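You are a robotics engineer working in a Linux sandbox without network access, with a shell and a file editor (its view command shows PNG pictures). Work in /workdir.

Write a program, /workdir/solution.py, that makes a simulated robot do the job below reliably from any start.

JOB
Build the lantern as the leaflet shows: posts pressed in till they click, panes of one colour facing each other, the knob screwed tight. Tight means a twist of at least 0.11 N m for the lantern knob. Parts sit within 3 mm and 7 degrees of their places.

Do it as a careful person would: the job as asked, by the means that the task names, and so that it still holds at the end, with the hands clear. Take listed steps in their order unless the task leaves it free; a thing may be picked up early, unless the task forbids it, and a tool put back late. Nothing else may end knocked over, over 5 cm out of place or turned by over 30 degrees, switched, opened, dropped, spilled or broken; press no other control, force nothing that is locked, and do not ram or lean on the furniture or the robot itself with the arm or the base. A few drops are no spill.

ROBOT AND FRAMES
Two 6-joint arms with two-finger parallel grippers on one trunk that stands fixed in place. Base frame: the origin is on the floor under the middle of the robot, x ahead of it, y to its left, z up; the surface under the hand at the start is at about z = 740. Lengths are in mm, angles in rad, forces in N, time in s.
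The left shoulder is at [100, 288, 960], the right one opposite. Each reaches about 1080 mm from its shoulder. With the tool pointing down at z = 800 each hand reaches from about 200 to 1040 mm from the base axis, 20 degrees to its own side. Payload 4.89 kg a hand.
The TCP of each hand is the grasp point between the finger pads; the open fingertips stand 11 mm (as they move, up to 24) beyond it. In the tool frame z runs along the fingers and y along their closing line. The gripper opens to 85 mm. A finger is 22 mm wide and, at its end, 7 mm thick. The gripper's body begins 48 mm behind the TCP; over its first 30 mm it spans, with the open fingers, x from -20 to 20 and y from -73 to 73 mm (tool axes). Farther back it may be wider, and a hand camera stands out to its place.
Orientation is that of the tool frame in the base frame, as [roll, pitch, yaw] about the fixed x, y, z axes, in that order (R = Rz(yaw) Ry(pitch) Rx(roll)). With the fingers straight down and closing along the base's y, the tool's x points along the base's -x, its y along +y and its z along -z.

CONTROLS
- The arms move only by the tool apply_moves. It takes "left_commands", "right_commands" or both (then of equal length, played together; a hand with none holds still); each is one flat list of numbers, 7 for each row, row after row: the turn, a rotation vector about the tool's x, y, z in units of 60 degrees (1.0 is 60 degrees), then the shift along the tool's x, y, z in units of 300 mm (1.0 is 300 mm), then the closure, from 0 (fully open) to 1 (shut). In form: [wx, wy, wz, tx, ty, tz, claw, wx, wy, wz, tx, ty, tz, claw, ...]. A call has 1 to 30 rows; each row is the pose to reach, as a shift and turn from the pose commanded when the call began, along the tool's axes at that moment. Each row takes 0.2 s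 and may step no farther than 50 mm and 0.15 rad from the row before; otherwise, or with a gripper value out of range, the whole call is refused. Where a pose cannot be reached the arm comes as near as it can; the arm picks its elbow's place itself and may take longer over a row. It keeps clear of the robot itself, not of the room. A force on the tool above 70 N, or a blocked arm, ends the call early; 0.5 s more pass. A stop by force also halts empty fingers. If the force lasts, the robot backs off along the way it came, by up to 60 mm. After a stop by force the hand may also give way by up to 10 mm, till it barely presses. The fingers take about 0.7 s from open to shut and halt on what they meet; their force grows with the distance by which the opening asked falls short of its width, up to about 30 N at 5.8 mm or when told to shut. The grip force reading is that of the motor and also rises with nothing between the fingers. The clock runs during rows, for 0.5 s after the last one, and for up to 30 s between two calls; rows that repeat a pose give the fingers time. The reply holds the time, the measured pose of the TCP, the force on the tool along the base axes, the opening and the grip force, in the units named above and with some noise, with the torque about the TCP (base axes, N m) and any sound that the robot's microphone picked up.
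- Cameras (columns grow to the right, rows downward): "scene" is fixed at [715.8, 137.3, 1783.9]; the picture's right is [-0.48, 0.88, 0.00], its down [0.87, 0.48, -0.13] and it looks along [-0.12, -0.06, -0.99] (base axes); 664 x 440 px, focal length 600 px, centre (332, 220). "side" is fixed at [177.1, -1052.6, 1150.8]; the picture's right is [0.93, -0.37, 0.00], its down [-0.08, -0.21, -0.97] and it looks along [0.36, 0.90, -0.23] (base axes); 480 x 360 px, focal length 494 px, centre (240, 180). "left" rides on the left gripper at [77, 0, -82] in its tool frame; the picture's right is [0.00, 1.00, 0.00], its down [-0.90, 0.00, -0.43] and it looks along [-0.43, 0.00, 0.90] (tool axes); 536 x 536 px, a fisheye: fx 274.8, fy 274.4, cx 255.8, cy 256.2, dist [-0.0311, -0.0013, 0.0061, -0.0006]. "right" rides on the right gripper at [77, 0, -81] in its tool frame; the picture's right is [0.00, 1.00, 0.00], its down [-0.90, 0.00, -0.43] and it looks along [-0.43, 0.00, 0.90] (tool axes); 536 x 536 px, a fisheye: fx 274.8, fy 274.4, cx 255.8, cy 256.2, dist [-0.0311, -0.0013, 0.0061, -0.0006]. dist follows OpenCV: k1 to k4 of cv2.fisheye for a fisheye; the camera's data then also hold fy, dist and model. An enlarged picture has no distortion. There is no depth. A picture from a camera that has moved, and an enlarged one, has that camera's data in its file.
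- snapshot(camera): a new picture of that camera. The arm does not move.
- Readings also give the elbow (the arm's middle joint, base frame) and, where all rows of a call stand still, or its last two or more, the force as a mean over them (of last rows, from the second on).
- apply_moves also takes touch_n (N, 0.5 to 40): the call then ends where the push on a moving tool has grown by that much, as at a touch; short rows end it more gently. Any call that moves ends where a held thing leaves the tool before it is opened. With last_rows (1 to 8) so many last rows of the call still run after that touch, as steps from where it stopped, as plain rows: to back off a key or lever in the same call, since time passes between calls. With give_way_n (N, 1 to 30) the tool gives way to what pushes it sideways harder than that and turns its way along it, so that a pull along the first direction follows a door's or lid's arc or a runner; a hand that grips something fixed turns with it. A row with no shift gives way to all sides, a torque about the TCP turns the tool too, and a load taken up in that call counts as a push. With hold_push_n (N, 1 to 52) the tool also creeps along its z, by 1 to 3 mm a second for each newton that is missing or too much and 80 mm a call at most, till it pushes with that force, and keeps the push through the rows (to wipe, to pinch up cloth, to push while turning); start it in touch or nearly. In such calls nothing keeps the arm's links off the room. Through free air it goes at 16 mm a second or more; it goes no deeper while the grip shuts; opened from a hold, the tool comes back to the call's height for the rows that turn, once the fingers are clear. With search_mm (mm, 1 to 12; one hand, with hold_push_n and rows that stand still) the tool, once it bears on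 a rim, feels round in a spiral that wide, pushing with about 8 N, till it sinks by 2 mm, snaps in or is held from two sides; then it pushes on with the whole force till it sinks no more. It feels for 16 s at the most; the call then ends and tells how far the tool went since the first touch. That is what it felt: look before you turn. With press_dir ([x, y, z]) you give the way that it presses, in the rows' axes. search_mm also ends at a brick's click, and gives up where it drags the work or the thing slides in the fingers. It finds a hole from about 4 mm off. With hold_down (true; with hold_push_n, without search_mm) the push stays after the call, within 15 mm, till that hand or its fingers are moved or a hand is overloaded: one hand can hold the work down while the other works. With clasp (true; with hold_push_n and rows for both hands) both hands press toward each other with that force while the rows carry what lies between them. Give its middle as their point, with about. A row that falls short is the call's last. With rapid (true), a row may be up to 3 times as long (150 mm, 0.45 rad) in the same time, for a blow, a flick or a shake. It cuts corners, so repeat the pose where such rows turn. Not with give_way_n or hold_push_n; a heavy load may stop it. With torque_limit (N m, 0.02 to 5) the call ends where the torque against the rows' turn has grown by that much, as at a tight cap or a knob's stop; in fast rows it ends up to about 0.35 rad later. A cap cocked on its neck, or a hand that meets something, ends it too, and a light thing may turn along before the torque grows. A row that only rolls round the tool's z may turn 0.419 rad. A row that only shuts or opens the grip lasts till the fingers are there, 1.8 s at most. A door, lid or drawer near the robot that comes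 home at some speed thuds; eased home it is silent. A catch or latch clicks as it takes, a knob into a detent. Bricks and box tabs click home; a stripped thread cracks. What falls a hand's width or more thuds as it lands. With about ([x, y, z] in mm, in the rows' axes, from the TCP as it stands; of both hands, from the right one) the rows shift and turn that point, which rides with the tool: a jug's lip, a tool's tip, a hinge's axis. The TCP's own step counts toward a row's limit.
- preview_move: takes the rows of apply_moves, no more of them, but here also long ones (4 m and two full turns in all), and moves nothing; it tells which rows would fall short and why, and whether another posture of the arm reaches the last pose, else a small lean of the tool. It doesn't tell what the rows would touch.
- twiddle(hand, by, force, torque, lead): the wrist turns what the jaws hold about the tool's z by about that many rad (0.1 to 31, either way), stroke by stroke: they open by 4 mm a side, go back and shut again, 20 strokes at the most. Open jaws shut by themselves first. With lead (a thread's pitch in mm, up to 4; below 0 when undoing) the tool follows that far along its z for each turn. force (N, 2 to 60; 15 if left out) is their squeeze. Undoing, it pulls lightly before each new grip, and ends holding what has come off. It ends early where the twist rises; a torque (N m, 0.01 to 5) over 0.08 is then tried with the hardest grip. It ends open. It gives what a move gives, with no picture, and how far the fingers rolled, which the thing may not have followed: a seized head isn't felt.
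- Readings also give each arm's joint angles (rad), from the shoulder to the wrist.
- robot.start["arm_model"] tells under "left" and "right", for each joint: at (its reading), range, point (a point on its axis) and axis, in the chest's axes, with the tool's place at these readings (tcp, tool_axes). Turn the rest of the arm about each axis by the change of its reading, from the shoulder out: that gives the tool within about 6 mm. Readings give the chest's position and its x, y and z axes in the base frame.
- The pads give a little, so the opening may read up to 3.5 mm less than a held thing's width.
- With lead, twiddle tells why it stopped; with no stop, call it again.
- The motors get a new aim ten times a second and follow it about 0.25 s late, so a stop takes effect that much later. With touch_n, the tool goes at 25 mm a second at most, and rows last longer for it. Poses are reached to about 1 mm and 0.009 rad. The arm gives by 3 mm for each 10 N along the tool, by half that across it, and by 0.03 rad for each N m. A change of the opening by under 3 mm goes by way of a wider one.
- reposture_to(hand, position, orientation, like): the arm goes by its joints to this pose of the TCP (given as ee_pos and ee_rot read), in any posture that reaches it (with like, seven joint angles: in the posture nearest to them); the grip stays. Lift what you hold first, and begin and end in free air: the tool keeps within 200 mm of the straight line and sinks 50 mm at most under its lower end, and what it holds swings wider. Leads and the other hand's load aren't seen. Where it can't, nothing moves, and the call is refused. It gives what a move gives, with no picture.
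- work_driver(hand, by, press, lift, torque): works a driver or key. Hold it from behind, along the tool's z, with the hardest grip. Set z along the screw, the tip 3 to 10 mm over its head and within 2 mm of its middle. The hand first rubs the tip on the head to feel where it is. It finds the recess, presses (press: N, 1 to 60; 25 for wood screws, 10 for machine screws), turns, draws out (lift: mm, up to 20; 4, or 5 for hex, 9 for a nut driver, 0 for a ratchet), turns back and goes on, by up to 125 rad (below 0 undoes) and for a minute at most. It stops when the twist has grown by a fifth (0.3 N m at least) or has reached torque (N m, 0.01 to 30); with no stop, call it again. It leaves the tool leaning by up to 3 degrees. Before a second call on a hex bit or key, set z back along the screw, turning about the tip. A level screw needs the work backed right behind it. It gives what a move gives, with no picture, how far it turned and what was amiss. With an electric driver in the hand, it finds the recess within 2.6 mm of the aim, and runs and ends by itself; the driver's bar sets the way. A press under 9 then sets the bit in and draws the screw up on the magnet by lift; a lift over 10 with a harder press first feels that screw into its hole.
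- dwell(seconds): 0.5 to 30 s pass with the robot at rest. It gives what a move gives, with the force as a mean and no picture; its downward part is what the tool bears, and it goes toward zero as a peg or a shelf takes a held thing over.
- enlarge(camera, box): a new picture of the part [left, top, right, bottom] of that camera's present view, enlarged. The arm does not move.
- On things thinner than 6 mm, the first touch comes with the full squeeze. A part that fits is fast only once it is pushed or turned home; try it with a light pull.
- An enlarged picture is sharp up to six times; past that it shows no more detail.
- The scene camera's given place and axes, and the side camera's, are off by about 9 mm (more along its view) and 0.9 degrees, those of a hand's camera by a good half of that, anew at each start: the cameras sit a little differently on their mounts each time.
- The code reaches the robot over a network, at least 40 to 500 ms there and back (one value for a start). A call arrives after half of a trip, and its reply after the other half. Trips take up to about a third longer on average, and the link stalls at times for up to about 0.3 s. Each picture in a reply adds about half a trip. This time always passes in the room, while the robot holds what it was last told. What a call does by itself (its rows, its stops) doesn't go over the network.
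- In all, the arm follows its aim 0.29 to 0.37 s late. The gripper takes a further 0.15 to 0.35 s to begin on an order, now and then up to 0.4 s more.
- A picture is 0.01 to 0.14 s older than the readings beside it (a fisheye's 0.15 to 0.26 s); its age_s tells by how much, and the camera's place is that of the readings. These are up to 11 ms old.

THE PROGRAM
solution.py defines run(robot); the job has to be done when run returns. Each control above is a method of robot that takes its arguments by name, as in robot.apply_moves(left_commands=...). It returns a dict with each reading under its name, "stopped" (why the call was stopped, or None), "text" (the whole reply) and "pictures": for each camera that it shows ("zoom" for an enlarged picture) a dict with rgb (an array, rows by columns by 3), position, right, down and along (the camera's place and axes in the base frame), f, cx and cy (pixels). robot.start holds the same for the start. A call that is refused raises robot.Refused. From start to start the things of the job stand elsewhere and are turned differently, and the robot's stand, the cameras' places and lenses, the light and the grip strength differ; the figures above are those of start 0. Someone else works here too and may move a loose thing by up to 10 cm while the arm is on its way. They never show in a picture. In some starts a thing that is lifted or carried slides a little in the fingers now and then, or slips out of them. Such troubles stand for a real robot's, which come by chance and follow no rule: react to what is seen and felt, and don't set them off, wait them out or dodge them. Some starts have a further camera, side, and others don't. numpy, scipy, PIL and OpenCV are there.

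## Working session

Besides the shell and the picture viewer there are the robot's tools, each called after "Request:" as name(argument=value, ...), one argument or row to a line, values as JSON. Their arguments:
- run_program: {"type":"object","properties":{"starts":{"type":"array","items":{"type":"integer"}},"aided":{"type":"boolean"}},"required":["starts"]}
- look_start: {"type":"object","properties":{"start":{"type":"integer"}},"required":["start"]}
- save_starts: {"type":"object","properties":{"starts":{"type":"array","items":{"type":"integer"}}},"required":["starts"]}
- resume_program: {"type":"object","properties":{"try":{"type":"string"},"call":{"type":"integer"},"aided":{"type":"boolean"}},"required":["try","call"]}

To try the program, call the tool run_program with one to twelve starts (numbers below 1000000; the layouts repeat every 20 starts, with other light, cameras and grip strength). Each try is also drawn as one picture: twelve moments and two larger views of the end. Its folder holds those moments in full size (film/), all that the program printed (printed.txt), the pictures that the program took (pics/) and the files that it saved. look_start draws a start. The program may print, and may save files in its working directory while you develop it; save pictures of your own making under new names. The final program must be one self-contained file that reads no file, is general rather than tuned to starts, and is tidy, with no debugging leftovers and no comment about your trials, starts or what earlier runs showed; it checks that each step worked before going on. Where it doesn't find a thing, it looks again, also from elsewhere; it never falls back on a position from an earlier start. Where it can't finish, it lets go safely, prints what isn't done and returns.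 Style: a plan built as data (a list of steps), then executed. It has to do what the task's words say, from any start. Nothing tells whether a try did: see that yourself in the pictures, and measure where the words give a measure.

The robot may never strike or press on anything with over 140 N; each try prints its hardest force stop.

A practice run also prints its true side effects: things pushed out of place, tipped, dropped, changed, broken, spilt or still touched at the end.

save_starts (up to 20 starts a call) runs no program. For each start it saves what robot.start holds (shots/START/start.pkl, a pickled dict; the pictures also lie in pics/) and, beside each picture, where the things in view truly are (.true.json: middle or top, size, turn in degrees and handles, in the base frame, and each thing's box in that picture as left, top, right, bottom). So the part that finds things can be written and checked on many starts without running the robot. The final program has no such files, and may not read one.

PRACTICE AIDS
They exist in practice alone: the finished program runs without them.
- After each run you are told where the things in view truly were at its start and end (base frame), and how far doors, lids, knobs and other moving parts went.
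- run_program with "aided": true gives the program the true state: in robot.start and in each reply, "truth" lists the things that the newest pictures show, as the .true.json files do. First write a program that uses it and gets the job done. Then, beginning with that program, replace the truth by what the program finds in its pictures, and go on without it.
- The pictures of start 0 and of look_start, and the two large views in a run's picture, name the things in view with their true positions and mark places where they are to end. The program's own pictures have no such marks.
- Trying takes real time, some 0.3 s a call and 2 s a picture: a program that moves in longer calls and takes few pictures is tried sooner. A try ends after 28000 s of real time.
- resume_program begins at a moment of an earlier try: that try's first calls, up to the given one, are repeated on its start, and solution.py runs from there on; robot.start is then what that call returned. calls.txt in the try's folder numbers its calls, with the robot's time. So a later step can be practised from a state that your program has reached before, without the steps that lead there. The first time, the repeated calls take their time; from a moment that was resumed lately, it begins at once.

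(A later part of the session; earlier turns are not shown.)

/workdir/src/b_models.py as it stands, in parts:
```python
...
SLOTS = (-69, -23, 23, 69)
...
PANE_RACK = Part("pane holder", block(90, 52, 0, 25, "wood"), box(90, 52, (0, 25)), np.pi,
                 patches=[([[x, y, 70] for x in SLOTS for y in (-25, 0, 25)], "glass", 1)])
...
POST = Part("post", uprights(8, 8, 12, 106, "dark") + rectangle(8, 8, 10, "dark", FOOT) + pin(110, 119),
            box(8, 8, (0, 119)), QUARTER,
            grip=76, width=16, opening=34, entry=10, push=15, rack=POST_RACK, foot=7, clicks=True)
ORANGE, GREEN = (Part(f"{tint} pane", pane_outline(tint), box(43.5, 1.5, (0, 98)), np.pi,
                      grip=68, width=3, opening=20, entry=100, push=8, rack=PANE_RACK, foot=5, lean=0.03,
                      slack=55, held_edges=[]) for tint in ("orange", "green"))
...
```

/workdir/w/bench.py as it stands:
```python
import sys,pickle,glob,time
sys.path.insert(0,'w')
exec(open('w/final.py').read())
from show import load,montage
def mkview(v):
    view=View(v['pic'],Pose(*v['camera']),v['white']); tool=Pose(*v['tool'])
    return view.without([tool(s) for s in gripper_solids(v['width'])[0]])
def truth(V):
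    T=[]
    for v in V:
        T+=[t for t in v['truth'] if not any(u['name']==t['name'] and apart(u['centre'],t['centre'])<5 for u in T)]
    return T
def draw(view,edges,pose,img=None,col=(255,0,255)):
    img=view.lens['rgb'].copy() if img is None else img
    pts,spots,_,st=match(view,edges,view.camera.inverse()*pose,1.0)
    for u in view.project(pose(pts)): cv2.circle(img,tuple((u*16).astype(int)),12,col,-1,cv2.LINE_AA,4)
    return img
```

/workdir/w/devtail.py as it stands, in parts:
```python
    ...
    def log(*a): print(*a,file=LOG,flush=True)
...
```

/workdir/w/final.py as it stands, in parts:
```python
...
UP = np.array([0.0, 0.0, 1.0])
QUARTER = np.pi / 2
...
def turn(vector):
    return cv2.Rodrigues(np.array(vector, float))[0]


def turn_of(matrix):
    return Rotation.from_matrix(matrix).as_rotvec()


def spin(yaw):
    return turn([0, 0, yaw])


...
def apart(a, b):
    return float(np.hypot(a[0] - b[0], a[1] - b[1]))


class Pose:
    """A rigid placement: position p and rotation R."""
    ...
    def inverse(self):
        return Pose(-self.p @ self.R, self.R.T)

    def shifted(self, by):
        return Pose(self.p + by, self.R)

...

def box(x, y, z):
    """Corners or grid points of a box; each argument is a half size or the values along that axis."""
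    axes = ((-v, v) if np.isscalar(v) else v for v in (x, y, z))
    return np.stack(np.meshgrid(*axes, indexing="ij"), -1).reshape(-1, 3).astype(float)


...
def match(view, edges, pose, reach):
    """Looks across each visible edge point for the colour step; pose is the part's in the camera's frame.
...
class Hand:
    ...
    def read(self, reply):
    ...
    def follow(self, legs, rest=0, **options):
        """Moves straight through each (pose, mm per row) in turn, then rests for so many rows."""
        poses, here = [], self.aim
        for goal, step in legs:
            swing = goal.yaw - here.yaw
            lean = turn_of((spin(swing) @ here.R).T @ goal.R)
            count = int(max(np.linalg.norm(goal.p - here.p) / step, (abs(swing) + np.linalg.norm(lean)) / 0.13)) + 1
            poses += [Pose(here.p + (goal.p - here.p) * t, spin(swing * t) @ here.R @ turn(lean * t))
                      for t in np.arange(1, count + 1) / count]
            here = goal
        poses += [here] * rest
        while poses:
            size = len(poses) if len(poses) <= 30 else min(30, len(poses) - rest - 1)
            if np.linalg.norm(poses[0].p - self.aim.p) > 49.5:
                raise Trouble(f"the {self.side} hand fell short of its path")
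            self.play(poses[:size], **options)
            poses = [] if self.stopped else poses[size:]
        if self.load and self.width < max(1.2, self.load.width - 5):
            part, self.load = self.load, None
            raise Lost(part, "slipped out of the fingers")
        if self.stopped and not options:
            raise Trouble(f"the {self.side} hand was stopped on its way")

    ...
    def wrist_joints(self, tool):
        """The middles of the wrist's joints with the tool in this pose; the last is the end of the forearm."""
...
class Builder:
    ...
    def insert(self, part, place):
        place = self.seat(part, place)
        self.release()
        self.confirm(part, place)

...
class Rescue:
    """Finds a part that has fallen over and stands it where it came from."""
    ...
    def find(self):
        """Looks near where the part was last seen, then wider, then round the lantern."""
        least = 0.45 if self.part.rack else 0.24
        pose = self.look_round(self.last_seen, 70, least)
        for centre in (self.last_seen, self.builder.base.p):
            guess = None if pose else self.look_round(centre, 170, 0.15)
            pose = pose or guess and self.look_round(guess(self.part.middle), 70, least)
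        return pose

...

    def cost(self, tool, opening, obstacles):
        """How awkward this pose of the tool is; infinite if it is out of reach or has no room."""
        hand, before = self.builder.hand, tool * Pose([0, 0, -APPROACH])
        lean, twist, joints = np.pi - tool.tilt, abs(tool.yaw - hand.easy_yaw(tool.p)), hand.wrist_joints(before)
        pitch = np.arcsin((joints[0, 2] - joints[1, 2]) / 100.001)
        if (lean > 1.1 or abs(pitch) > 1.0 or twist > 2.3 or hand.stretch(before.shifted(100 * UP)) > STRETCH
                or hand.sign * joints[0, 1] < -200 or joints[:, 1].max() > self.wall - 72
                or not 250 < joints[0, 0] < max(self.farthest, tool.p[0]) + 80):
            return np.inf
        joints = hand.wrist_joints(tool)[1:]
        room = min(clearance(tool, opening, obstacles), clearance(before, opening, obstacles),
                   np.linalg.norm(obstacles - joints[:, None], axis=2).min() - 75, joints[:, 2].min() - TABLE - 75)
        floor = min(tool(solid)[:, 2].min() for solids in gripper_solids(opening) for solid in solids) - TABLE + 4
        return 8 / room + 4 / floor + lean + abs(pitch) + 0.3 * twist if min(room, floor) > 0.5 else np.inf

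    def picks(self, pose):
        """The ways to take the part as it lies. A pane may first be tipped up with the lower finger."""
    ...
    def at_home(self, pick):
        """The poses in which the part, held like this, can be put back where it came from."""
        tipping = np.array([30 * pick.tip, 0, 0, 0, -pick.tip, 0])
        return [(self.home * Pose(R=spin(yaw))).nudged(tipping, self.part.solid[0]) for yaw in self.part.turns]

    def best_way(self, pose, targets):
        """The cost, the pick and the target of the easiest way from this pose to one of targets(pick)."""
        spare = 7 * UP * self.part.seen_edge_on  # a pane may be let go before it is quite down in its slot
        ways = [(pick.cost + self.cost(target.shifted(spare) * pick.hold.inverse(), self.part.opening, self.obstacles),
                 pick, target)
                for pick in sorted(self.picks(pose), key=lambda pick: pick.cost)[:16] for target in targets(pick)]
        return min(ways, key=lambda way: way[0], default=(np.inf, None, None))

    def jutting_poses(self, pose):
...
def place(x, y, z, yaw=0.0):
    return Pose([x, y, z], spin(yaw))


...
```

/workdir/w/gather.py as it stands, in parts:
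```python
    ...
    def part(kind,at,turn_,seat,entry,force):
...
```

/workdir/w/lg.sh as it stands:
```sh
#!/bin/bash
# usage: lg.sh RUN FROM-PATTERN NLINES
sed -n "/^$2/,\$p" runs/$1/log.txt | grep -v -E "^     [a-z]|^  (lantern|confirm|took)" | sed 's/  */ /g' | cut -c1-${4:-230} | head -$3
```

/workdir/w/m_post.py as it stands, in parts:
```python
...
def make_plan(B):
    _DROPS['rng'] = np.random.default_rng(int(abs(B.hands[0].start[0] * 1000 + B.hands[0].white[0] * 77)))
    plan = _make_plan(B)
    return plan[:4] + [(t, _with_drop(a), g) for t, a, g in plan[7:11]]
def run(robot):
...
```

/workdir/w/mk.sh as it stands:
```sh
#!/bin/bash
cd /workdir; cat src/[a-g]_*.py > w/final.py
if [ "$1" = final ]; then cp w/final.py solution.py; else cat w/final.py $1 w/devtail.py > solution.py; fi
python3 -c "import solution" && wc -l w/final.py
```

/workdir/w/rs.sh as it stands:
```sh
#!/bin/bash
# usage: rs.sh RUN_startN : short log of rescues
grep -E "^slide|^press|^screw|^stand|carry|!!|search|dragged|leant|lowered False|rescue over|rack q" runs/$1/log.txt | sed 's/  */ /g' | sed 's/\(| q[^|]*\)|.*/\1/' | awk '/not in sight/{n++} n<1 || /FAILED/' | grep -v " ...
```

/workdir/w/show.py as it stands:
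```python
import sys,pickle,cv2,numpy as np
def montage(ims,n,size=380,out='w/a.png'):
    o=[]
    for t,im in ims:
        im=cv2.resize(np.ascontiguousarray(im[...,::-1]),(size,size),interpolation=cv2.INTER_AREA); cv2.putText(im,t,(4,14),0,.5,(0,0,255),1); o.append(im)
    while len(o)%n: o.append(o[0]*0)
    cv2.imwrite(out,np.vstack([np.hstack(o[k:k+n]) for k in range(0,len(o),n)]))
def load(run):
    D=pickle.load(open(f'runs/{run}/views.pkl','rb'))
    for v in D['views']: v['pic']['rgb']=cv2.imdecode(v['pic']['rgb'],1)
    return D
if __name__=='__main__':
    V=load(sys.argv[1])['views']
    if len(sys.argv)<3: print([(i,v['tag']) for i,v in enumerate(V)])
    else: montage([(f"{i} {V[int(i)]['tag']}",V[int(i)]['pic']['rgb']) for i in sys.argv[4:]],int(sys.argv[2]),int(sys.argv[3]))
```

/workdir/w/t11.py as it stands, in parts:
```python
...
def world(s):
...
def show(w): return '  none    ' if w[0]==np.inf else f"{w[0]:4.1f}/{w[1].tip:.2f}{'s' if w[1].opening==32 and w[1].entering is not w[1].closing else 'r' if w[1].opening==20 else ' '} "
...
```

```bash
cd /workdir && python3 - <<'EOF'
import sys; sys.path.insert(0,'w'); from ed import *
sub('d','''            swing = goal.yaw - here.yaw
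            lean = turn_of((spin(swing) @ here.R).T @ goal.R)
            count = int(max(np.linalg.norm(goal.p - here.p) / step, (abs(swing) + np.linalg.norm(lean)) / 0.13)) + 1
            poses += [Pose(here.p + (goal.p - here.p) * t, spin(swing * t) @ here.R @ turn(lean * t))
                      for t in np.arange(1, count + 1) / count]
''','''            poses += waypoints(here, goal, step)
''')
sub('a','''def box(x, y, z):''','''def waypoints(start, goal, step):
    """Poses on the straight way to the goal, at most a step apart. The yaw never passes through a half turn."""
    swing = goal.yaw - start.yaw
    lean = turn_of((spin(swing) @ start.R).T @ goal.R)
    count = int(max(np.linalg.norm(goal.p - start.p) / step, (abs(swing) + np.linalg.norm(lean)) / 0.13)) + 1
    return [Pose(start.p + (goal.p - start.p) * t, spin(swing * t) @ start.R @ turn(lean * t))
            for t in np.arange(1, count + 1) / count]


def box(x, y, z):''')
sub('f','''                or hand.sign * joints[0, 1] < -200 or joints[:, 1].max() > self.wall - 72
                or not 250 < joints[0, 0] < max(self.farthest, tool.p[0]) + 80):
''','''                or not self.in_bounds(before)):
''')
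sub('f','''    def cost(self, tool, opening, obstacles):''','''    def in_bounds(self, tool):
        """Whether the wrist keeps clear of the wall, the leaflet, the trunk and the other arm."""
        hand = self.builder.hand
        joints = hand.wrist_joints(tool)
        return (hand.sign * joints[0, 1] > -200 and joints[:, 1].max() < self.wall - 72
                and 250 < joints[0, 0] < max(self.farthest, tool.p[0]) + 80)

    def cost(self, tool, opening, obstacles):''')
sub('f','''        ways = [(pick.cost + self.cost(target.shifted(spare) * pick.hold.inverse(), self.part.opening, self.obstacles),
                 pick, target)
                for pick in sorted(self.picks(pose), key=lambda pick: pick.cost)[:16] for target in targets(pick)]
        return min(ways, key=lambda way: way[0], default=(np.inf, None, None))
''','''        best = np.inf, None, None
        for pick in sorted(self.picks(pose), key=lambda pick: pick.cost)[:32]:
            for target in targets(pick):
                tool = target.shifted(spare) * pick.hold.inverse()
                cost = pick.cost + self.cost(tool, self.part.opening, self.obstacles)
                if cost < best[0] and all(map(self.in_bounds, waypoints(pick.closing, tool, 50))):
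                    best = cost, pick, target
        return best
''')
sub('f','least = 0.45 if','least = 0.37 if')
EOF
w/mk.sh w/m_post.py; cat > w/t13.py <<'EOF'
src=open('w/t11.py').read().split('def panes')[0]; exec(src)
B=world(4); h=B.hand=B.hands[0]; rack=B.racks[PANE_RACK]
B.built=[(POST,place(x,y,16)) for x in(-48,48) for y in(-48,48)]
slot=lambda k:rack*Pose([SLOTS[k],0,5],spin(QUARTER))
pose=rack*Pose([SLOTS[2],0,22.5],turn([0,.54,0])@spin(QUARTER))
B.sightings[ORANGE]=[slot(j) for j in (1,3)]; B.homes[ORANGE]=slot(2); r=Rescue(B,ORANGE)
P=sorted(r.picks(pose),key=lambda p:p.cost); print(len(P),r.wall,r.farthest)
for p in P[:4]:
  for t in r.at_home(p):
    tool=t.shifted(7*UP)*p.hold.inverse()
    print(round(p.cost,1),p.opening,round(np.degrees(p.closing.yaw)),round(np.degrees(tool.yaw)),round(r.cost(tool,20,r.obstacles),1),max(h.wrist_joints(w)[:,1].max() for w in waypoints(p.closing,tool,50)).round(),max(h.wrist_joints(w)[0,0] for w in waypoints(p.closing,tool,50)).round())
print(show(r.best_way(pose,r.at_home)))
EOF
python3 w/t13.py
```

```text
1536 w/final.py
6 623.0 789.4177786545613
7.7 20 -53 127 4.9 563.0 840.0
7.7 20 -53 -53 5.0 251.0 795.0
8.3 20 -53 127 3.5 563.0 841.0
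8.3 20 -53 -53 3.6 251.0 795.0
8.6 20 -53 127 3.4 540.0 817.0
8.6 20 -53 -53 3.3 277.0 780.0
8.9 20 -53 127 3.3 561.0 839.0
8.9 20 -53 -53 3.3 255.0 793.0
11.9/0.00r 
```

```bash
cd /workdir && python3 - <<'EOF'
import sys; sys.path.insert(0,'w'); from ed import *
sub('f','self.wall - 72','self.wall - 80')
sub('f','''self.cost(tool, self.part.opening, self.obstacles)
''','''self.cost(tool, self.part.opening, self.obstacles) + 0.3 * abs(tool.yaw - pick.closing.yaw)
''')
EOF
diff w/m_drop2.py w/m_post.py; sed -i 's/^    return plan\[:4\] + \[(t, _with_drop(a), g) for t, a, g in plan\[7:11\]\]/    return plan[:4] + [(t, _with_drop(a), g) for t, a, g in plan[5:11]]/' w/m_post.py; tail -9 w/m_post.py; w/mk.sh w/m_post.py
```

```text
0a1
> TRIES = 3
38,40c39
<     def knob(part, _):
<         B.take(part); B.set_down(B.hand.source)
<     return plan[:4] + [('knob', _with_drop(knob), (KNOB, Pose()))] + [(t, _with_drop(a), g) for t, a, g in plan[7:15]]
---
>     return plan[:4] + [(t, _with_drop(a), g) for t, a, g in plan[7:11]]
def make_plan(B):
    _DROPS['rng'] = np.random.default_rng(int(abs(B.hands[0].start[0] * 1000 + B.hands[0].white[0] * 77)))
    plan = _make_plan(B)
    return plan[:4] + [(t, _with_drop(a), g) for t, a, g in plan[5:11]]
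def run(robot):
    builder = Builder(robot)
    for step in make_plan(builder):
        if not carry_out(builder, *step): print('FAILED', step[0]); break
    carry_out(builder, "take the hands away", builder.withdraw, ())
1536 w/final.py
```

Request:
run_program(
  starts=[2,5,10,12,13,15],
  aided=true,
)

```text
start 2: the program ran to its end; ended at 776 s after 425 calls; force stops 0; side effects: lantern dish was dropped, not set down; lantern candle was dropped, not set down; lantern post was dropped, not set down; lantern post was dropped, not set down; lantern post was dropped, not set down; lantern post was dropped, not set down; picture: runs/030_start2/film.png
truly, at the start (base frame, mm): lantern base middle [668.0, 35.0, 755.0], turned -81.0 degrees; candle dish middle [804.0, 66.0, 748.0], turned 45.0 degrees; beeswax candle middle [515.0, 170.0, 769.0], turned 65.0 degrees; orange pane middle [610.0, 309.0, 794.0], turned -74.0 degrees; orange pane middle [699.0, 335.0, 794.0], turned -74.0 degrees; green pane middle [654.0, 322.0, 794.0], turned -74.0 degrees; green pane middle [743.0, 348.0, 794.0], turned -74.0 degrees; lantern frame middle [752.0, -195.0, 746.0], turned -116.0 degrees; lantern hood middle [537.0, -122.0, 769.0], turned 86.0 degrees; lantern post middle [664.0, 163.0, 806.0], turned -96.0 degrees; lantern post middle [710.0, 159.0, 806.0], turned -96.0 degrees; lantern post middle [756.0, 154.0, 806.0], turned -96.0 degrees; lantern post middle [801.0, 149.0, 806.0], turned -96.0 degrees; lantern knob middle [557.0, 33.0, 754.0], turned -3.0 degrees; pane holder middle [677.0, 329.0, 752.0], turned 16.0 degrees; carousel vane middle [634.0, -373.0, 763.0], turned 90.0 degrees
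truly, at the end (base frame, mm): lantern base middle [668.0, 35.0, 755.0], turned -81.0 degrees; candle dish middle [667.0, 35.0, 774.0], turned -3.0 degrees; beeswax candle middle [667.0, 34.0, 799.0], turned 88.0 degrees; orange pane middle [610.0, 309.0, 794.0], turned -74.0 degrees; orange pane middle [699.0, 335.0, 794.0], turned -74.0 degrees; green pane middle [654.0, 322.0, 794.0], turned -74.0 degrees; green pane middle [743.0, 348.0, 794.0], turned -74.0 degrees; lantern frame middle [752.0, -195.0, 746.0], turned -116.0 degrees; lantern hood middle [537.0, -122.0, 769.0], turned 86.0 degrees; lantern post middle [723.0, -5.0, 816.0], turned 99.0 degrees; lantern post middle [708.0, 90.0, 816.0], turned -81.0 degrees; lantern post middle [628.0, -20.0, 816.0], turned 98.0 degrees; lantern post middle [613.0, 75.0, 816.0], turned -81.0 degrees; lantern knob middle [557.0, 33.0, 754.0], turned -3.0 degrees; carousel vane middle [538.0, -373.0, 763.0], turned 90.0 degrees; carousel vane middle [586.0, -373.0, 763.0], turned 90.0 degrees
set the dish into the ring: the dish slipped out of the fingers
stand the candle in the dish: the candle slipped out of the fingers
press in the first post: the post slipped out of the fingers
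standing up the post: the post slipped out of the fingers
press in the second post: the post slipped out of the fingers
press in the third post: the post slipped out of the fingers
press in the fourth post: the post slipped out of the fingers

start 5: the program ran to its end; ended at 1073 s after 633 calls; force stops 0; side effects: lantern post was dropped, not set down; lantern post was dropped, not set down; lantern dish was dropped, not set down; lantern candle was dropped, not set down; lantern post was dropped, not set down; picture: runs/030_start5/film.png
truly, at the start (base frame, mm): lantern base middle [627.0, 36.0, 755.0], turned 56.0 degrees; candle dish middle [385.0, 124.0, 748.0], turned -89.0 degrees; beeswax candle middle [407.0, -282.0, 769.0], turned -101.0 degrees; orange pane middle [383.0, 317.0, 794.0], turned -90.0 degrees; orange pane middle [475.0, 318.0, 794.0], turned -90.0 degrees; green pane middle [429.0, 318.0, 794.0], turned -90.0 degrees; green pane middle [521.0, 318.0, 794.0], turned -90.0 degrees; lantern frame middle [632.0, -232.0, 746.0], turned 87.0 degrees; lantern hood middle [476.0, -128.0, 769.0], turned -121.0 degrees; lantern post middle [551.0, 201.0, 806.0], turned -97.0 degrees; lantern post middle [597.0, 195.0, 806.0], turned -97.0 degrees; lantern post middle [643.0, 190.0, 806.0], turned -97.0 degrees; lantern post middle [688.0, 184.0, 806.0], turned -97.0 degrees; lantern knob middle [575.0, -99.0, 754.0], turned -33.0 degrees; pane holder middle [452.0, 318.0, 752.0], turned 0.0 degrees; lantern leaflet middle [876.0, -28.0, 873.0], turned -90.0 degrees
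truly, at the end (base frame, mm): lantern base middle [628.0, 36.0, 755.0], turned 55.0 degrees; candle dish middle [627.0, 36.0, 774.0], turned -108.0 degrees; beeswax candle middle [627.0, 35.0, 799.0], turned -43.0 degrees; orange pane middle [383.0, 317.0, 794.0], turned -90.0 degrees; orange pane middle [475.0, 318.0, 794.0], turned -90.0 degrees; green pane middle [429.0, 318.0, 794.0], turned -90.0 degrees; green pane middle [521.0, 318.0, 794.0], turned -90.0 degrees; lantern frame middle [632.0, -232.0, 746.0], turned 87.0 degrees; lantern hood middle [476.0, -128.0, 769.0], turned -121.0 degrees; lantern post middle [560.0, 264.0, 755.0], turned 85.0 degrees; lantern post middle [640.0, -31.0, 816.0], turned -125.0 degrees; lantern post middle [694.0, 48.0, 816.0], turned -124.0 degrees; lantern post middle [561.0, 23.0, 816.0], turned 145.0 degrees; lantern knob middle [575.0, -99.0, 754.0], turned -33.0 degrees; carousel vane middle [486.0, -373.0, 763.0], turned 90.0 degrees; carousel vane middle [438.0, -373.0, 763.0], turned 90.0 degrees
set the dish into the ring: the dish slipped out of the fingers
stand the candle in the dish: the candle slipped out of the fingers
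press in the first post: the post slipped out of the fingers
press in the second post: the post slipped out of the fingers
press in the third post: the post slipped out of the fingers
press in the fourth post: the post is not in sight
press in the fourth post: the post is not in sight
press in the fourth post: the post is not in sight
FAILED press in the fourth post

start 10: the program ran to its end; ended at 510 s after 284 calls; force stops 0; side effects: none; picture: runs/030_start10/film.png
truly, at the start (base frame, mm): lantern base middle [571.0, -90.0, 755.0], turned -83.0 degrees; candle dish middle [407.0, -37.0, 748.0], turned 64.0 degrees; beeswax candle middle [418.0, -141.0, 769.0], turned -94.0 degrees; orange pane middle [537.0, 231.0, 794.0], turned -102.0 degrees; orange pane middle [627.0, 212.0, 794.0], turned -102.0 degrees; green pane middle [582.0, 222.0, 794.0], turned -102.0 degrees; green pane middle [672.0, 203.0, 794.0], turned -102.0 degrees; lantern frame middle [692.0, -301.0, 746.0], turned 88.0 degrees; lantern hood middle [525.0, -295.0, 769.0], turned -97.0 degrees; lantern post middle [543.0, 97.0, 806.0], turned -90.0 degrees; lantern post middle [589.0, 96.0, 806.0], turned -90.0 degrees; lantern post middle [635.0, 96.0, 806.0], turned -90.0 degrees; lantern post middle [681.0, 96.0, 806.0], turned -90.0 degrees; lantern knob middle [766.0, -11.0, 754.0], turned -146.0 degrees; pane holder middle [605.0, 217.0, 752.0], turned -12.0 degrees; post holder middle [612.0, 96.0, 748.0], turned 0.0 degrees
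truly, at the end (base frame, mm): lantern base middle [571.0, -90.0, 755.0], turned -83.0 degrees; candle dish middle [571.0, -91.0, 774.0], turned 3.0 degrees; beeswax candle middle [469.0, -129.0, 769.0], turned -101.0 degrees; orange pane middle [537.0, 231.0, 794.0], turned -102.0 degrees; orange pane middle [627.0, 212.0, 794.0], turned -102.0 degrees; green pane middle [582.0, 222.0, 794.0], turned -102.0 degrees; green pane middle [672.0, 203.0, 794.0], turned -102.0 degrees; lantern frame middle [692.0, -301.0, 746.0], turned 88.0 degrees; lantern hood middle [525.0, -295.0, 769.0], turned -97.0 degrees; lantern post middle [543.0, 97.0, 806.0], turned -90.0 degrees; lantern post middle [589.0, 96.0, 806.0], turned -90.0 degrees; lantern post middle [635.0, 96.0, 806.0], turned -90.0 degrees; lantern post middle [681.0, 96.0, 806.0], turned -90.0 degrees; lantern knob middle [766.0, -11.0, 754.0], turned -146.0 degrees; carousel vane middle [488.0, -473.0, 763.0], turned 90.0 degrees; carousel vane middle [536.0, -473.0, 763.0], turned 90.0 degrees
set the dish into the ring: the dish slipped out of the fingers
stand the candle in the dish: the candle slipped out of the fingers
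stand the candle in the dish: the candle does not go into its place
stand the candle in the dish: the candle does not go into its place
FAILED stand the candle in the dish

start 12: the program ran to its end; ended at 618 s after 369 calls; force stops 0; side effects: none; picture: runs/030_start12/film.png
truly, at the start (base frame, mm): lantern base middle [478.0, -74.0, 755.0], turned 80.0 degrees; candle dish middle [316.0, 42.0, 748.0], turned 24.0 degrees; beeswax candle middle [597.0, -116.0, 769.0], turned 81.0 degrees; orange pane middle [468.0, 238.0, 794.0], turned -109.0 degrees; orange pane middle [555.0, 208.0, 794.0], turned -109.0 degrees; green pane middle [511.0, 223.0, 794.0], turned -109.0 degrees; green pane middle [598.0, 194.0, 794.0], turned -109.0 degrees; lantern frame middle [526.0, -272.0, 746.0], turned 36.0 degrees; lantern hood middle [358.0, -353.0, 769.0], turned 168.0 degrees; lantern post middle [518.0, 59.0, 806.0], turned -94.0 degrees; lantern post middle [564.0, 55.0, 806.0], turned -94.0 degrees; lantern post middle [610.0, 52.0, 806.0], turned -94.0 degrees; lantern post middle [656.0, 48.0, 806.0], turned -94.0 degrees; lantern knob middle [340.0, -58.0, 754.0], turned -156.0 degrees; pane holder middle [533.0, 216.0, 752.0], turned -19.0 degrees; lantern leaflet middle [800.0, -128.0, 873.0], turned -88.0 degrees
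truly, at the end (base frame, mm): lantern base middle [477.0, -74.0, 755.0], turned 80.0 degrees; candle dish middle [477.0, -74.0, 774.0], turned -44.0 degrees; beeswax candle middle [477.0, -73.0, 799.0], turned 58.0 degrees; orange pane middle [468.0, 238.0, 794.0], turned -109.0 degrees; orange pane middle [555.0, 208.0, 794.0], turned -109.0 degrees; green pane middle [511.0, 223.0, 794.0], turned -109.0 degrees; green pane middle [598.0, 194.0, 794.0], turned -109.0 degrees; lantern frame middle [526.0, -272.0, 746.0], turned 36.0 degrees; lantern hood middle [358.0, -353.0, 769.0], turned 168.0 degrees; lantern post middle [516.0, -130.0, 816.0], turned -100.0 degrees; lantern post middle [533.0, -35.0, 816.0], turned -100.0 degrees; lantern post middle [422.0, -113.0, 816.0], turned 170.0 degrees; lantern post middle [438.0, -19.0, 816.0], turned -100.0 degrees; lantern knob middle [340.0, -58.0, 754.0], turned -156.0 degrees; carousel vane middle [484.0, -473.0, 763.0], turned 90.0 degrees; carousel vane middle [436.0, -473.0, 763.0], turned 90.0 degrees
set the dish into the ring: the dish slipped out of the fingers
stand the candle in the dish: the candle slipped out of the fingers
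press in the first post: the post slipped out of the fingers
press in the second post: the post slipped out of the fingers
press in the third post: the post slipped out of the fingers
press in the fourth post: the post slipped out of the fingers

start 13: the program ran to its end; ended at 857 s after 459 calls; force stops 0; side effects: lantern post was dropped, not set down; lantern candle was dropped, not set down; lantern dish was dropped, not set down; picture: runs/030_start13/film.png
truly, at the start (base frame, mm): lantern base middle [732.0, -1.0, 755.0], turned -162.0 degrees; candle dish middle [504.0, -141.0, 748.0], turned 0.0 degrees; beeswax candle middle [737.0, -332.0, 769.0], turned 91.0 degrees; orange pane middle [562.0, 231.0, 794.0], turned -64.0 degrees; orange pane middle [645.0, 270.0, 794.0], turned -64.0 degrees; green pane middle [603.0, 251.0, 794.0], turned -64.0 degrees; green pane middle [686.0, 290.0, 794.0], turned -64.0 degrees; lantern frame middle [660.0, -222.0, 746.0], turned -97.0 degrees; lantern hood middle [555.0, 0.0, 769.0], turned -76.0 degrees; lantern post middle [590.0, 130.0, 806.0], turned -91.0 degrees; lantern post middle [636.0, 129.0, 806.0], turned -91.0 degrees; lantern post middle [682.0, 128.0, 806.0], turned -91.0 degrees; lantern post middle [728.0, 127.0, 806.0], turned -91.0 degrees; lantern knob middle [539.0, -214.0, 754.0], turned -119.0 degrees; pane holder middle [624.0, 261.0, 752.0], turned 26.0 degrees; post holder middle [659.0, 129.0, 748.0], turned -1.0 degrees
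truly, at the end (base frame, mm): lantern base middle [731.0, 0.0, 755.0], turned -161.0 degrees; candle dish middle [731.0, -1.0, 774.0], turned 0.0 degrees; beeswax candle middle [731.0, -1.0, 799.0], turned 170.0 degrees; orange pane middle [562.0, 231.0, 794.0], turned -64.0 degrees; orange pane middle [645.0, 270.0, 794.0], turned -64.0 degrees; green pane middle [603.0, 251.0, 794.0], turned -64.0 degrees; green pane middle [686.0, 290.0, 794.0], turned -64.0 degrees; lantern frame middle [660.0, -222.0, 746.0], turned -97.0 degrees; lantern hood middle [555.0, 0.0, 769.0], turned -76.0 degrees; lantern post middle [792.0, -30.0, 816.0], turned -71.0 degrees; lantern post middle [425.0, 319.0, 748.0], turned -90.0 degrees; lantern post middle [762.0, 61.0, 816.0], turned -161.0 degrees; lantern post middle [733.0, 90.0, 748.0], turned -50.0 degrees; lantern knob middle [539.0, -214.0, 754.0], turned -119.0 degrees; carousel vane middle [538.0, -423.0, 763.0], turned 90.0 degrees; carousel vane middle [586.0, -423.0, 763.0], turned 90.0 degrees
set the dish into the ring: the dish slipped out of the fingers
stand the candle in the dish: the candle slipped out of the fingers
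press in the first post: the post slipped out of the fingers
press in the second post: the post slipped out of the fingers
press in the third post: the post slipped out of the fingers
press in the third post: the post is not in sight
press in the third post: the post is not in sight
FAILED press in the third post

start 15: the program ran to its end; ended at 769 s after 445 calls; force stops 0; side effects: lantern candle was dropped, not set down; lantern post was dropped, not set down; lantern dish was dropped, not set down; picture: runs/030_start15/film.png
truly, at the start (base frame, mm): lantern base middle [709.0, 23.0, 755.0], turned -91.0 degrees; candle dish middle [521.0, 77.0, 748.0], turned -17.0 degrees; beeswax candle middle [469.0, -58.0, 769.0], turned 63.0 degrees; orange pane middle [507.0, 313.0, 794.0], turned -83.0 degrees; orange pane middle [599.0, 324.0, 794.0], turned -83.0 degrees; green pane middle [553.0, 318.0, 794.0], turned -83.0 degrees; green pane middle [645.0, 329.0, 794.0], turned -83.0 degrees; lantern frame middle [764.0, -204.0, 746.0], turned -83.0 degrees; lantern hood middle [555.0, -20.0, 769.0], turned 179.0 degrees; lantern post middle [589.0, 162.0, 806.0], turned -73.0 degrees; lantern post middle [633.0, 175.0, 806.0], turned -73.0 degrees; lantern post middle [677.0, 189.0, 806.0], turned -73.0 degrees; lantern post middle [721.0, 203.0, 806.0], turned -73.0 degrees; lantern knob middle [595.0, -284.0, 754.0], turned 167.0 degrees; pane holder middle [576.0, 321.0, 752.0], turned 7.0 degrees; carousel vane middle [538.0, -373.0, 763.0], turned 90.0 degrees
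truly, at the end (base frame, mm): lantern base middle [709.0, 23.0, 755.0], turned -91.0 degrees; candle dish middle [709.0, 23.0, 774.0], turned -102.0 degrees; beeswax candle middle [708.0, 23.0, 799.0], turned 30.0 degrees; orange pane middle [507.0, 313.0, 794.0], turned -83.0 degrees; orange pane middle [599.0, 324.0, 794.0], turned -83.0 degrees; green pane middle [553.0, 318.0, 794.0], turned -83.0 degrees; green pane middle [645.0, 329.0, 794.0], turned -83.0 degrees; lantern frame middle [764.0, -204.0, 746.0], turned -83.0 degrees; lantern hood middle [556.0, -19.0, 769.0], turned 180.0 degrees; lantern post middle [756.0, -26.0, 816.0], turned -91.0 degrees; lantern post middle [660.0, -24.0, 816.0], turned 179.0 degrees; lantern post middle [758.0, 70.0, 816.0], turned -91.0 degrees; lantern post middle [654.0, 184.0, 765.0], turned -74.0 degrees; lantern knob middle [595.0, -284.0, 754.0], turned 167.0 degrees; carousel vane middle [538.0, -373.0, 763.0], turned 90.0 degrees; carousel vane middle [586.0, -373.0, 763.0], turned 90.0 degrees
set the dish into the ring: the dish slipped out of the fingers
stand the candle in the dish: the candle slipped out of the fingers
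press in the first post: the post slipped out of the fingers
press in the second post: the post slipped out of the fingers
press in the third post: the post slipped out of the fingers
standing up the post: the post slipped out of the fingers
press in the fourth post: the fingers did not close on the post
press in the fourth post: the post is not between the fingers
press in the fourth post: the post is not between the fingers
FAILED press in the fourth post
```

```bash
cd /workdir && grep -c leant runs/030*/log.txt; sed -i 's/ | grep -v "^press\\|^stand the\\|slipped out"/ | grep -v "slipped out"/' w/rs.sh; for s in 2 5 12 13 15; do echo "== $s"; w/rs.sh 030_start$s 170 | grep -v "rack q\|^slide\|FAILED" | sed 's/(#.*//'; done; w/lg.sh 030_start10 "stand the candle" 16 150
```

```text
runs/030_start10/log.txt:0
runs/030_start12/log.txt:0
runs/030_start13/log.txt:0
runs/030_start15/log.txt:0
runs/030_start2/log.txt:0
runs/030_start5/log.txt:0
== 2
stand the candle in the dish 
 rescue over # 89
press in the first post 
 search r70 v37 | q0.17 [643. 94. 774.] t90 true([-0. 0. 0.] t90)
 search r170 v40 | q0.19 [636. 58. 812.] t6 true([ 7. 36. -38.] t90) 
 search r70 v43 | q0.42 [643. 94. 774.] t90 true([0. 0. 0.] t90)
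 carry #151 cost 4.8 open 32 tip 0.00 at [ 6. 0. 45.] tool [647.5 107.5 792.8 y71.2] lean 0.01 -> [572.1 222.1 748.0 y45.0] tilt 1.57 tool [540.2 190.2 767.0 y45.0]
 search r70 v51 | q0.56 [529. 180. 748.] t90 true([-0. 0. 0.] t90)
 carry #179 cost 3.5 open 32 tip 0.00 at [10. 0. 70.] tool [515.5 165.8 767.2 y-135.2] lean 0.77 -> [664.1 163.7 747.0 y174.1] tilt 0.00 tool [644.9 165.7 826.1 y-5.9]
 search r70 v58 | q0.57 [564. 206. 747.] t90 true([-1. 0. 1.] t90)
 carry #203 cost 3.7 open 32 tip 0.00 at [10. 0. 70.] tool [563.0 186.3 766.4 y-92.6] lean 0.77 -> [664.2 163.6 747.0 y174.0] tilt 0.00 tool [644.9 165.7 826.1 y-6.0]
 rescue over # 220
press in the second post 
 rescue over # 252
press in the third post 
 search r70 v85 | q0.73 [765. 91. 748.] t91 true([ 0. -0. -0.] t90)
 carry #297 cost 2.8 open 32 tip 0.00 at [ 6. -0. 95.] tool [792.0 68.1 766.9 y-40.7] lean 0.02 -> [530.0 239.5 748.0 y90.0] tilt 1.57 tool [530.0 144.5 767.0 y-90.0]
 search r70 v93 | q0.50 [530. 180. 747.] t90 true([-0. 0. 1.] t90)
 carry #326 cost 4.5 open 32 tip 0.00 at [10. 0. 95.] tool [530.3 135.3 766.7 y-89.7] lean 0.77 -> [753.7 156.0 747.0 y174.0] tilt 0.00 tool [734.5 158.0 851.1 y-6.0]
 rescue over # 344
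press in the fourth post 
 search r70 v111
 carry #389 cost 1.8 open 32 tip 0.00 at [ 0. 0. 70.] tool [755.4 119.1 821.8 y-19.1] lean 0.00 -> [798.3 151.4 747.0 y174.0] tilt 0.00 tool [798.3 151.4 830.0 y-6.0]
 rescue over # 405
== 5
stand the candle in the dish 
 rescue over # 95
press in the first post 
 search r70 v37 | q0.53 [559. 264. 755.] t98 true([-0. 0. 0.] t98)
 rescue over # 147
press in the second post 
 search r70 v53 | q0.43 [657. 252. 755.] t98 true([-0. 2. -0.] t98)
 carry #197 cost 3.4 open 32 tip 0.00 at [ 6. 0. 70.] tool [661.9 271.5 769.2 y-102.9] lean 0.76 -> [642.8 188.4 747.0 y-96.5] tilt 0.00 tool [640.9 171.9 824.6 y-96.5]
 rescue over # 215
press in the third post 
 search r70 v71 | q0.56 [729. 164. 760.] t104 true([-1. 0. 0.] t103)
 carry #266 cost 2.3 open 32 tip 0.00 at [ 6. 0. 70.] tool [741.6 156.4 775.6 y-38.5] lean 0.27 -> [455.0 164.5 748.0 y90.0] tilt 1.57 tool [455.0 94.5 767.0 y-90.0]
 search r70 v79 | q0.58 [456. 106. 748.] t90 true([-0. 1. -0.] t90)
 carry #295 cost 3.7 open 32 tip 0.00 at [10. 0. 70.] tool [456.3 86.7 767.3 y-89.6] lean 0.78 -> [689.2 181.6 747.0 y83.2] tilt 0.00 tool [691.5 200.8 826.1 y-96.8]
 rescue over # 313
press in the fourth post 
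== 12
stand the candle in the dish 
 rescue over # 99
press in the first post 
 search r70 v39
 carry #150 cost 1.5 open 32 tip 0.00 at [ 0. 0. 70.] tool [523.8 56.6 838.8 y-6.0] lean 0.02 -> [519.0 60.6 747.0 y175.5] tilt 0.00 tool [519.0 60.6 830.0 y-4.5]
 rescue over # 168
press in the second post 
 search r70 v57 | q0.15 [484. -12. 739.] t87 true([84. 78. 77.] t0)
 carry #224 cost 1.5 open 32 tip 0.00 at [ 0. 0. 70.] tool [568.6 65.7 838.2 y-5.2] lean 0.00 -> [565.0 56.3 747.0 y-4.7] tilt 0.00 tool [565.0 56.3 830.0 y-4.7]
 rescue over # 241
press in the third post 
 search r70 v75 | q0.70 [574. 102. 748.] t90 true([-0. 0. 0.] t90) 
 carry #293 cost 5.2 open 23 tip 0.00 at [10. 0. 70.] tool [554.9 104.0 767.0 y-7.8] lean 0.77 -> [610.1 51.3 747.0 y85.2] tilt 0.00 tool [611.8 70.6 826.1 y85.2]
 rescue over # 312
press in the fourth post 
 rescue over # 347
== 13
stand the candle in the dish 
 rescue over # 92
press in the first post 
 search r70 v38 | q0.20 [584. 139. 810.] t9 true([-0. -5. 6.] t0)
 search r170 v41 | q0.16 [703. 260. 795.] t13 true([ -21. -132. 11.] t0)
 search r70 v44
 carry #167 cost 1.5 open 32 tip 0.00 at [ 0. 0. 70.] tool [584.0 134.0 839.1 y-9.6] lean 0.00 -> [589.9 131.0 747.0 y-1.6] tilt 0.00 tool [589.9 131.0 830.0 y-1.6]
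 rescue over # 184
press in the second post 
 search r70 v62 | q0.47 [632. 64. 754.] t99 true([0. 0. 1.] t98)
 carry #237 cost 3.5 open 32 tip 0.00 at [ 6. -0. 45.] tool [632.1 75.3 775.3 y-91.9] lean 0.15 -> [425.0 374.5 748.0 y90.0] tilt 1.57 tool [425.0 329.5 767.0 y-90.0]
 search r70 v70 | q0.66 [427. 319. 744.] t90 true([-2. 0. 4.] t90)
 rescue over # 271
press in the third post 
 search r70 v86 | q0.86 [733. 90. 749.] t90 true([ 0. 0. -1.] t90)
 rescue over # 322
== 15
stand the candle in the dish 
 rescue over # 97
press in the first post 
 search r70 v37
 carry #153 cost 1.6 open 32 tip 0.00 at [ 0. 0. 70.] tool [582.2 171.6 838.9 y15.6] lean 0.01 -> [589.8 162.2 747.0 y-162.7] tilt 0.00 tool [589.8 162.2 830.0 y17.3]
 rescue over # 170
press in the second post 
 search r70 v55 | q0.19 [706. 164. 762.] t87 true([ 13. -4. -14.] t90)
 search r170 v58 | q0.25 [719. 161. 749.] t91 true([ 0. -1. -1.] t90)
 search r70 v61 | q0.73 [719. 161. 748.] t90 true([-0. -1. 0.] t90)
 rescue over # 242
press in the third post 
 search r70 v77 | q0.87 [719. 161. 748.] t90 true([-0. -1. 0.] t90) 
 carry #299 cost 6.8 open 23 tip 0.00 at [ 6. -0. 95.] tool [754.5 166.1 766.7 y7.7] lean 0.02 -> [547.9 -207.1 748.0 y-135.0] tilt 1.57 tool [615.1 -139.9 767.0 y45.0]
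 search r70 v85 | q0.85 [ 591. -167. 748.] t91 true([-0. -0. -0.] t90)
 carry #329 cost 4.9 open 32 tip 0.00 at [10. 0. 45.] tool [587.6 -170.2 767.5 y45.0] lean 0.78 -> [720.6 204.3 747.0 y-163.1] tilt 0.00 tool [702.1 198.7 801.1 y16.9]
 search r70 v91 | q0.79 [ 596. -175. 748.] t90 true([-0. -1. -0.] t90)
 carry #353 cost 9.3 open 32 tip 0.00 at [ 6. 0. 70.] tool [608.3 -161.9 764.8 y48.7] lean 0.63 -> [720.6 204.4 747.0 y-163.0] tilt 0.00 tool [704.7 199.6 824.6 y17.0]
 rescue over # 373
press in the fourth post 
!! press in the fourth post: the fingers did not close on the post
!! press in the fourth post: the post is not between the fingers
!! press in the fourth post: the post is not between the fingers
stand the candle in the dish (#93 t=169.7)
 look right v29 q0.94 [418.6 -141.1 740.0 y20.1] true(-0.6 +0.1 +0.0 y-24.1 t0)
 #103 189.6 apply_moves [527.9, -108.3, 962.7] F [-0.1, 0.4, -0.1] w 48.4 ['heard: thud']
!! stand the candle in the dish: the candle slipped out of the fingers
 look right v33 q0.95 [469.9 -128.4 740.0 y20.1] true(-0.9 +0.4 +0.0 y-26.1 t0)
 rescue over # 114
 look right v34 q0.94 [469.9 -128.7 740.0 y20.1] true(-0.9 +0.7 +0.0 y-26.1 t0)
 hold v36 q0.65 [0.23 0.08 38.7 r[-0. -0.1 0. ]] true(-1.6 -0.5 +0.6 y-26.4 t0)
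 #129 227.9 apply_moves [572.3, -89.9, 820.3] F [-0.4, 0.3, 0.1] w 40.1 ['touch']
 hold v38 q0.68 [0.20 0.12 38.7 r[-0. -0.1 -0. ]] true(-1.3 -0.0 +0.2 y-26.4 t0)
 wiggled to [572.5 -90.3 820.4]
 #134 237.7 apply_moves [572.4, -90.3, 820.5] F [0.1, -0.8, 0.6] w 40.1 ['touch']
 hold v39 q0.68 [0.20 0.13 38.7 r[-0. -0.1 0. ]] true(-1.2 -0.5 +0.3 y-26.4 t0)
 wiggled to [572.3 -90. 820.4]
 #138 247.1 apply_moves [572.1, -89.9, 820.5] F [0.2, 0.6, 1.5] w 40.1 ['touch']
 lowered False [ 0.9 0.8 24.3] true(-0.2 +0.1 +25.0 y-26.3 t0)
```

```bash
cd /workdir && w/lg.sh 030_start10 "set the dish" 12 150; python3 w/show.py 030_start10 4 360 24 25 28 37; cp w/a.png w/b.png;  w/lg.sh 030_start15 "press in the fourth" 14 150; sed -n '/carry #353/,+12p' runs/030_start15/log.txt | sed 's/  */ /g' | cut -c1-150
```

```text
set the dish into the ring (#44 t=75.1)
 look right v15 q1.00 [407.7 -37.4 740.0 y20.1] true(-0.7 +0.4 +0.0 y+43.9 t0)
 #53 105.8 apply_moves [515.3, -72.0, 950.8] F [-0.3, -0.5, 0.2] w 57.7 ['heard: thud']
!! set the dish into the ring: the dish slipped out of the fingers
 look right v18 q0.42 MISS [407.7 -37.4 740.0 y20.1]
 survey v22 
 look right v23 q0.97 [382.0 22.2 740.0 y-0.0] true(-0.0 -0.2 +0.0 y-4.0 t180)
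 hold v25 q0.97 [-0.60 0.09 27.1 r[-0. -0.4 0. ]] true(-0.9 +0.0 +1.0 y-4.1 t180)
 #88 164.7 apply_moves [572.0, -90.7, 792.2] F [1.0, 0.3, 0.2] w 49.3 ['touch']
 lowered True [ 0.3 -0.4 -0.9] true(-1.1 -0.9 +0.0 y-4.3 t180)
stand the candle in the dish (#93 t=169.7)
 look right v29 q0.94 [418.6 -141.1 740.0 y20.1] true(-0.6 +0.1 +0.0 y-24.1 t0)
press in the fourth post (#394 t=676.3)
 survey v107 
 look right v108 q0.46 [617.8 174.2 747.0 y17.1] true(+36.2 +9.8 +10.0 y-1.1 t90)
!! press in the fourth post: the fingers did not close on the post
 look left v110 q0.42 MISS [617.8 174.2 747.0 y17.1]
 look left v111 q0.42 MISS [631.5 176.8 747.0 y17.1]
 look left v112 q0.46 [677.5 192.2 747.0 y17.1] true(-23.5 -8.2 +10.0 y-1.1 t90)
!! press in the fourth post: the post is not between the fingers
 look left v114 q0.46 [680.2 193.0 747.0 y17.1] true(-26.2 -9.0 +10.0 y-1.1 t90)
!! press in the fourth post: the post is not between the fingers
!! FAILED press in the fourth post
take the hands away (#443 t=764.7)
 carry #353 cost 9.3 open 32 tip 0.00 at [ 6. 0. 70.] tool [608.3 -161.9 764.8 y48.7] lean 0.63 -> [720.6 204.4 747.0 y-163.0] tilt 0.00 tool [704.7 1
 hold v96 q0.75 [50.96 0.17 60.4 r[ 81.7 -0.1 160.3]] true(+0.4 +0.9 -2.0 y+0.0 t0)
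 #367 631.0 apply_moves [702.9, 199.1, 826.2] F [2.0, 0.1, 1.3] w 16.2 ['touch']
 lowered True [0.8 0.5 2.6] true(-0.6 -0.4 +0.0 y+0.0 t1)
 look left v97 q0.95 [719.2 204.9 747.0 y17.0] true(-0.2 -0.9 +0.0 y+0.0 t0)
 rescue over # 373
 look left v98 q0.95 [719.3 204.8 747.0 y17.0] true(-0.3 -0.8 +0.0 y+0.0 t0)
 took v99 q0.91 [719.5 205.3 747.0 y17.0] w 15.9 hold [-0.64 0.00 76.2 r[0. 0. 0.]]
 hold v100 q0.79 [0.15 1.14 76.6 r[-0.3 0.6 0.1]] true(+1.3 -0.7 +0.9 y+0.2 t0)
 lantern v101 q0.88 [709.3 23.4 740.0 y-1.5] moved 0.5 true(-0.3 -0.4 +0.0 y+0.5 t0) 
 #389 670.9 apply_moves [660.2, -24.3, 831.1] F [-0.1, 0.9, 0.0] w 15.9 ['heard: snap', 'touch']
 lowered True [ 0.7 0. -1.5] true(-0.0 -0.7 +0.0 y+0.5 t0)
 lantern v102 q0.86 [708.9 23.5 740.0 y-1.2] moved 0.4 true(+0.1 -0.5 +0.0 y+0.2 t0) 
```

View /workdir/w/b.png

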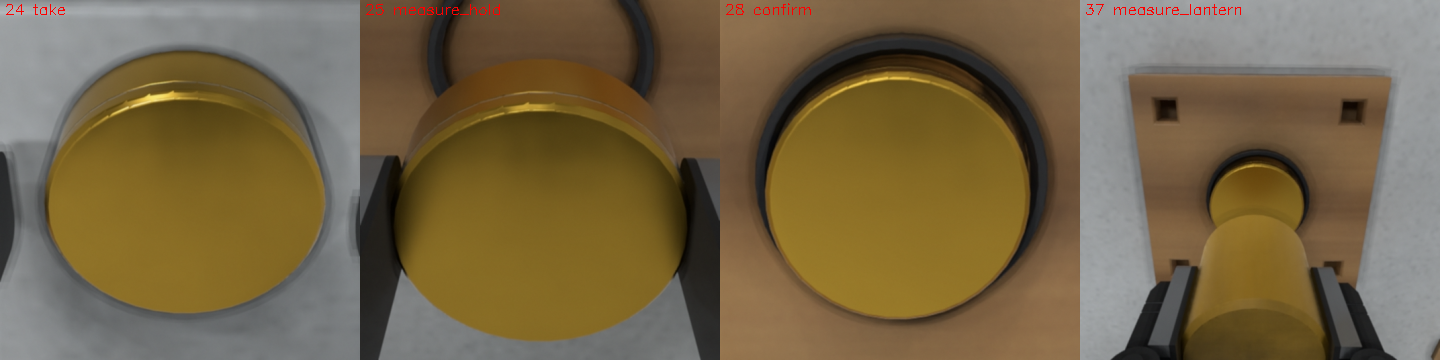

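```bash
cd /workdir && python3 - <<'EOF'
import glob,re,collections
Q=collections.defaultdict(list); M=collections.defaultdict(list)
for f in glob.glob('runs/0[12]*_start*/log.txt'):
    if int(f[5:8])<16: continue
    title=''
    for l in open(f):
        if not l.startswith((' ','!!')): title=re.sub(r'(first|second|third|fourth) ','',l.split('(')[0].split(',')[0]).strip()
        m=re.match(r'  look \w+ v\d+ q([\d.]+) (\S+)',l)
        if m: (M if m[2]=='MISS' else Q)[title].append(float(m[1]))
for k in Q: print(k,len(Q[k]),sorted(Q[k])[:8],'| miss',sorted(M[k])[-5:])
EOF
```

```text
lay the knob within reach 15 [0.9, 0.91, 0.92, 0.93, 0.93, 0.93, 0.94, 0.94] | miss []
set the dish into the ring 46 [0.94, 0.94, 0.95, 0.95, 0.96, 0.96, 0.96, 0.97] | miss []
stand the candle in the dish 47 [0.88, 0.9, 0.91, 0.92, 0.92, 0.92, 0.93, 0.93] | miss []
press in the post 251 [0.67, 0.68, 0.69, 0.69, 0.7, 0.7, 0.71, 0.71] | miss [0.26, 0.27, 0.27, 0.27, 0.28]
slide in the orange pane 206 [0.45, 0.45, 0.48, 0.5, 0.61, 0.61, 0.64, 0.64] | miss [0.43, 0.43, 0.43, 0.43, 0.44]
slide in the green pane 113 [0.65, 0.68, 0.68, 0.72, 0.72, 0.73, 0.73, 0.73] | miss [0.38, 0.38, 0.38, 0.39, 0.41]
lay the frame on the posts 31 [0.64, 0.66, 0.67, 0.67, 0.68, 0.69, 0.71, 0.73] | miss []
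set the hood into the frame 32 [0.49, 0.84, 0.85, 0.85, 0.86, 0.86, 0.86, 0.86] | miss []
screw the knob tight 45 [0.45, 0.86, 0.87, 0.88, 0.89, 0.9, 0.91, 0.91] | miss [0.36, 0.38, 0.41, 0.46, 0.47]
knob 5 [0.91, 0.91, 0.93, 0.94, 0.95] | miss [0.36, 0.4, 0.41, 0.42, 0.43]
drop knob 10 [0.9, 0.92, 0.92, 0.93, 0.93, 0.94, 0.94, 0.94] | miss []
drop dish 10 [0.96, 0.96, 0.96, 0.96, 0.97, 0.98, 0.98, 0.99] | miss []
drop candle 10 [0.92, 0.92, 0.93, 0.94, 0.95, 0.95, 0.96, 0.96] | miss []
drop hood 10 [0.84, 0.86, 0.86, 0.86, 0.87, 0.87, 0.88, 0.89] | miss []
drop post 20 [0.72, 0.72, 0.73, 0.74, 0.74, 0.74, 0.74, 0.75] | miss []
drop orange pane 19 [0.62, 0.63, 0.66, 0.71, 0.71, 0.72, 0.72, 0.73] | miss [0.38, 0.39, 0.39, 0.42, 0.44]
drop green pane 20 [0.47, 0.53, 0.54, 0.55, 0.65, 0.73, 0.79, 0.79] | miss [0.17, 0.31, 0.32, 0.37, 0.4]
```

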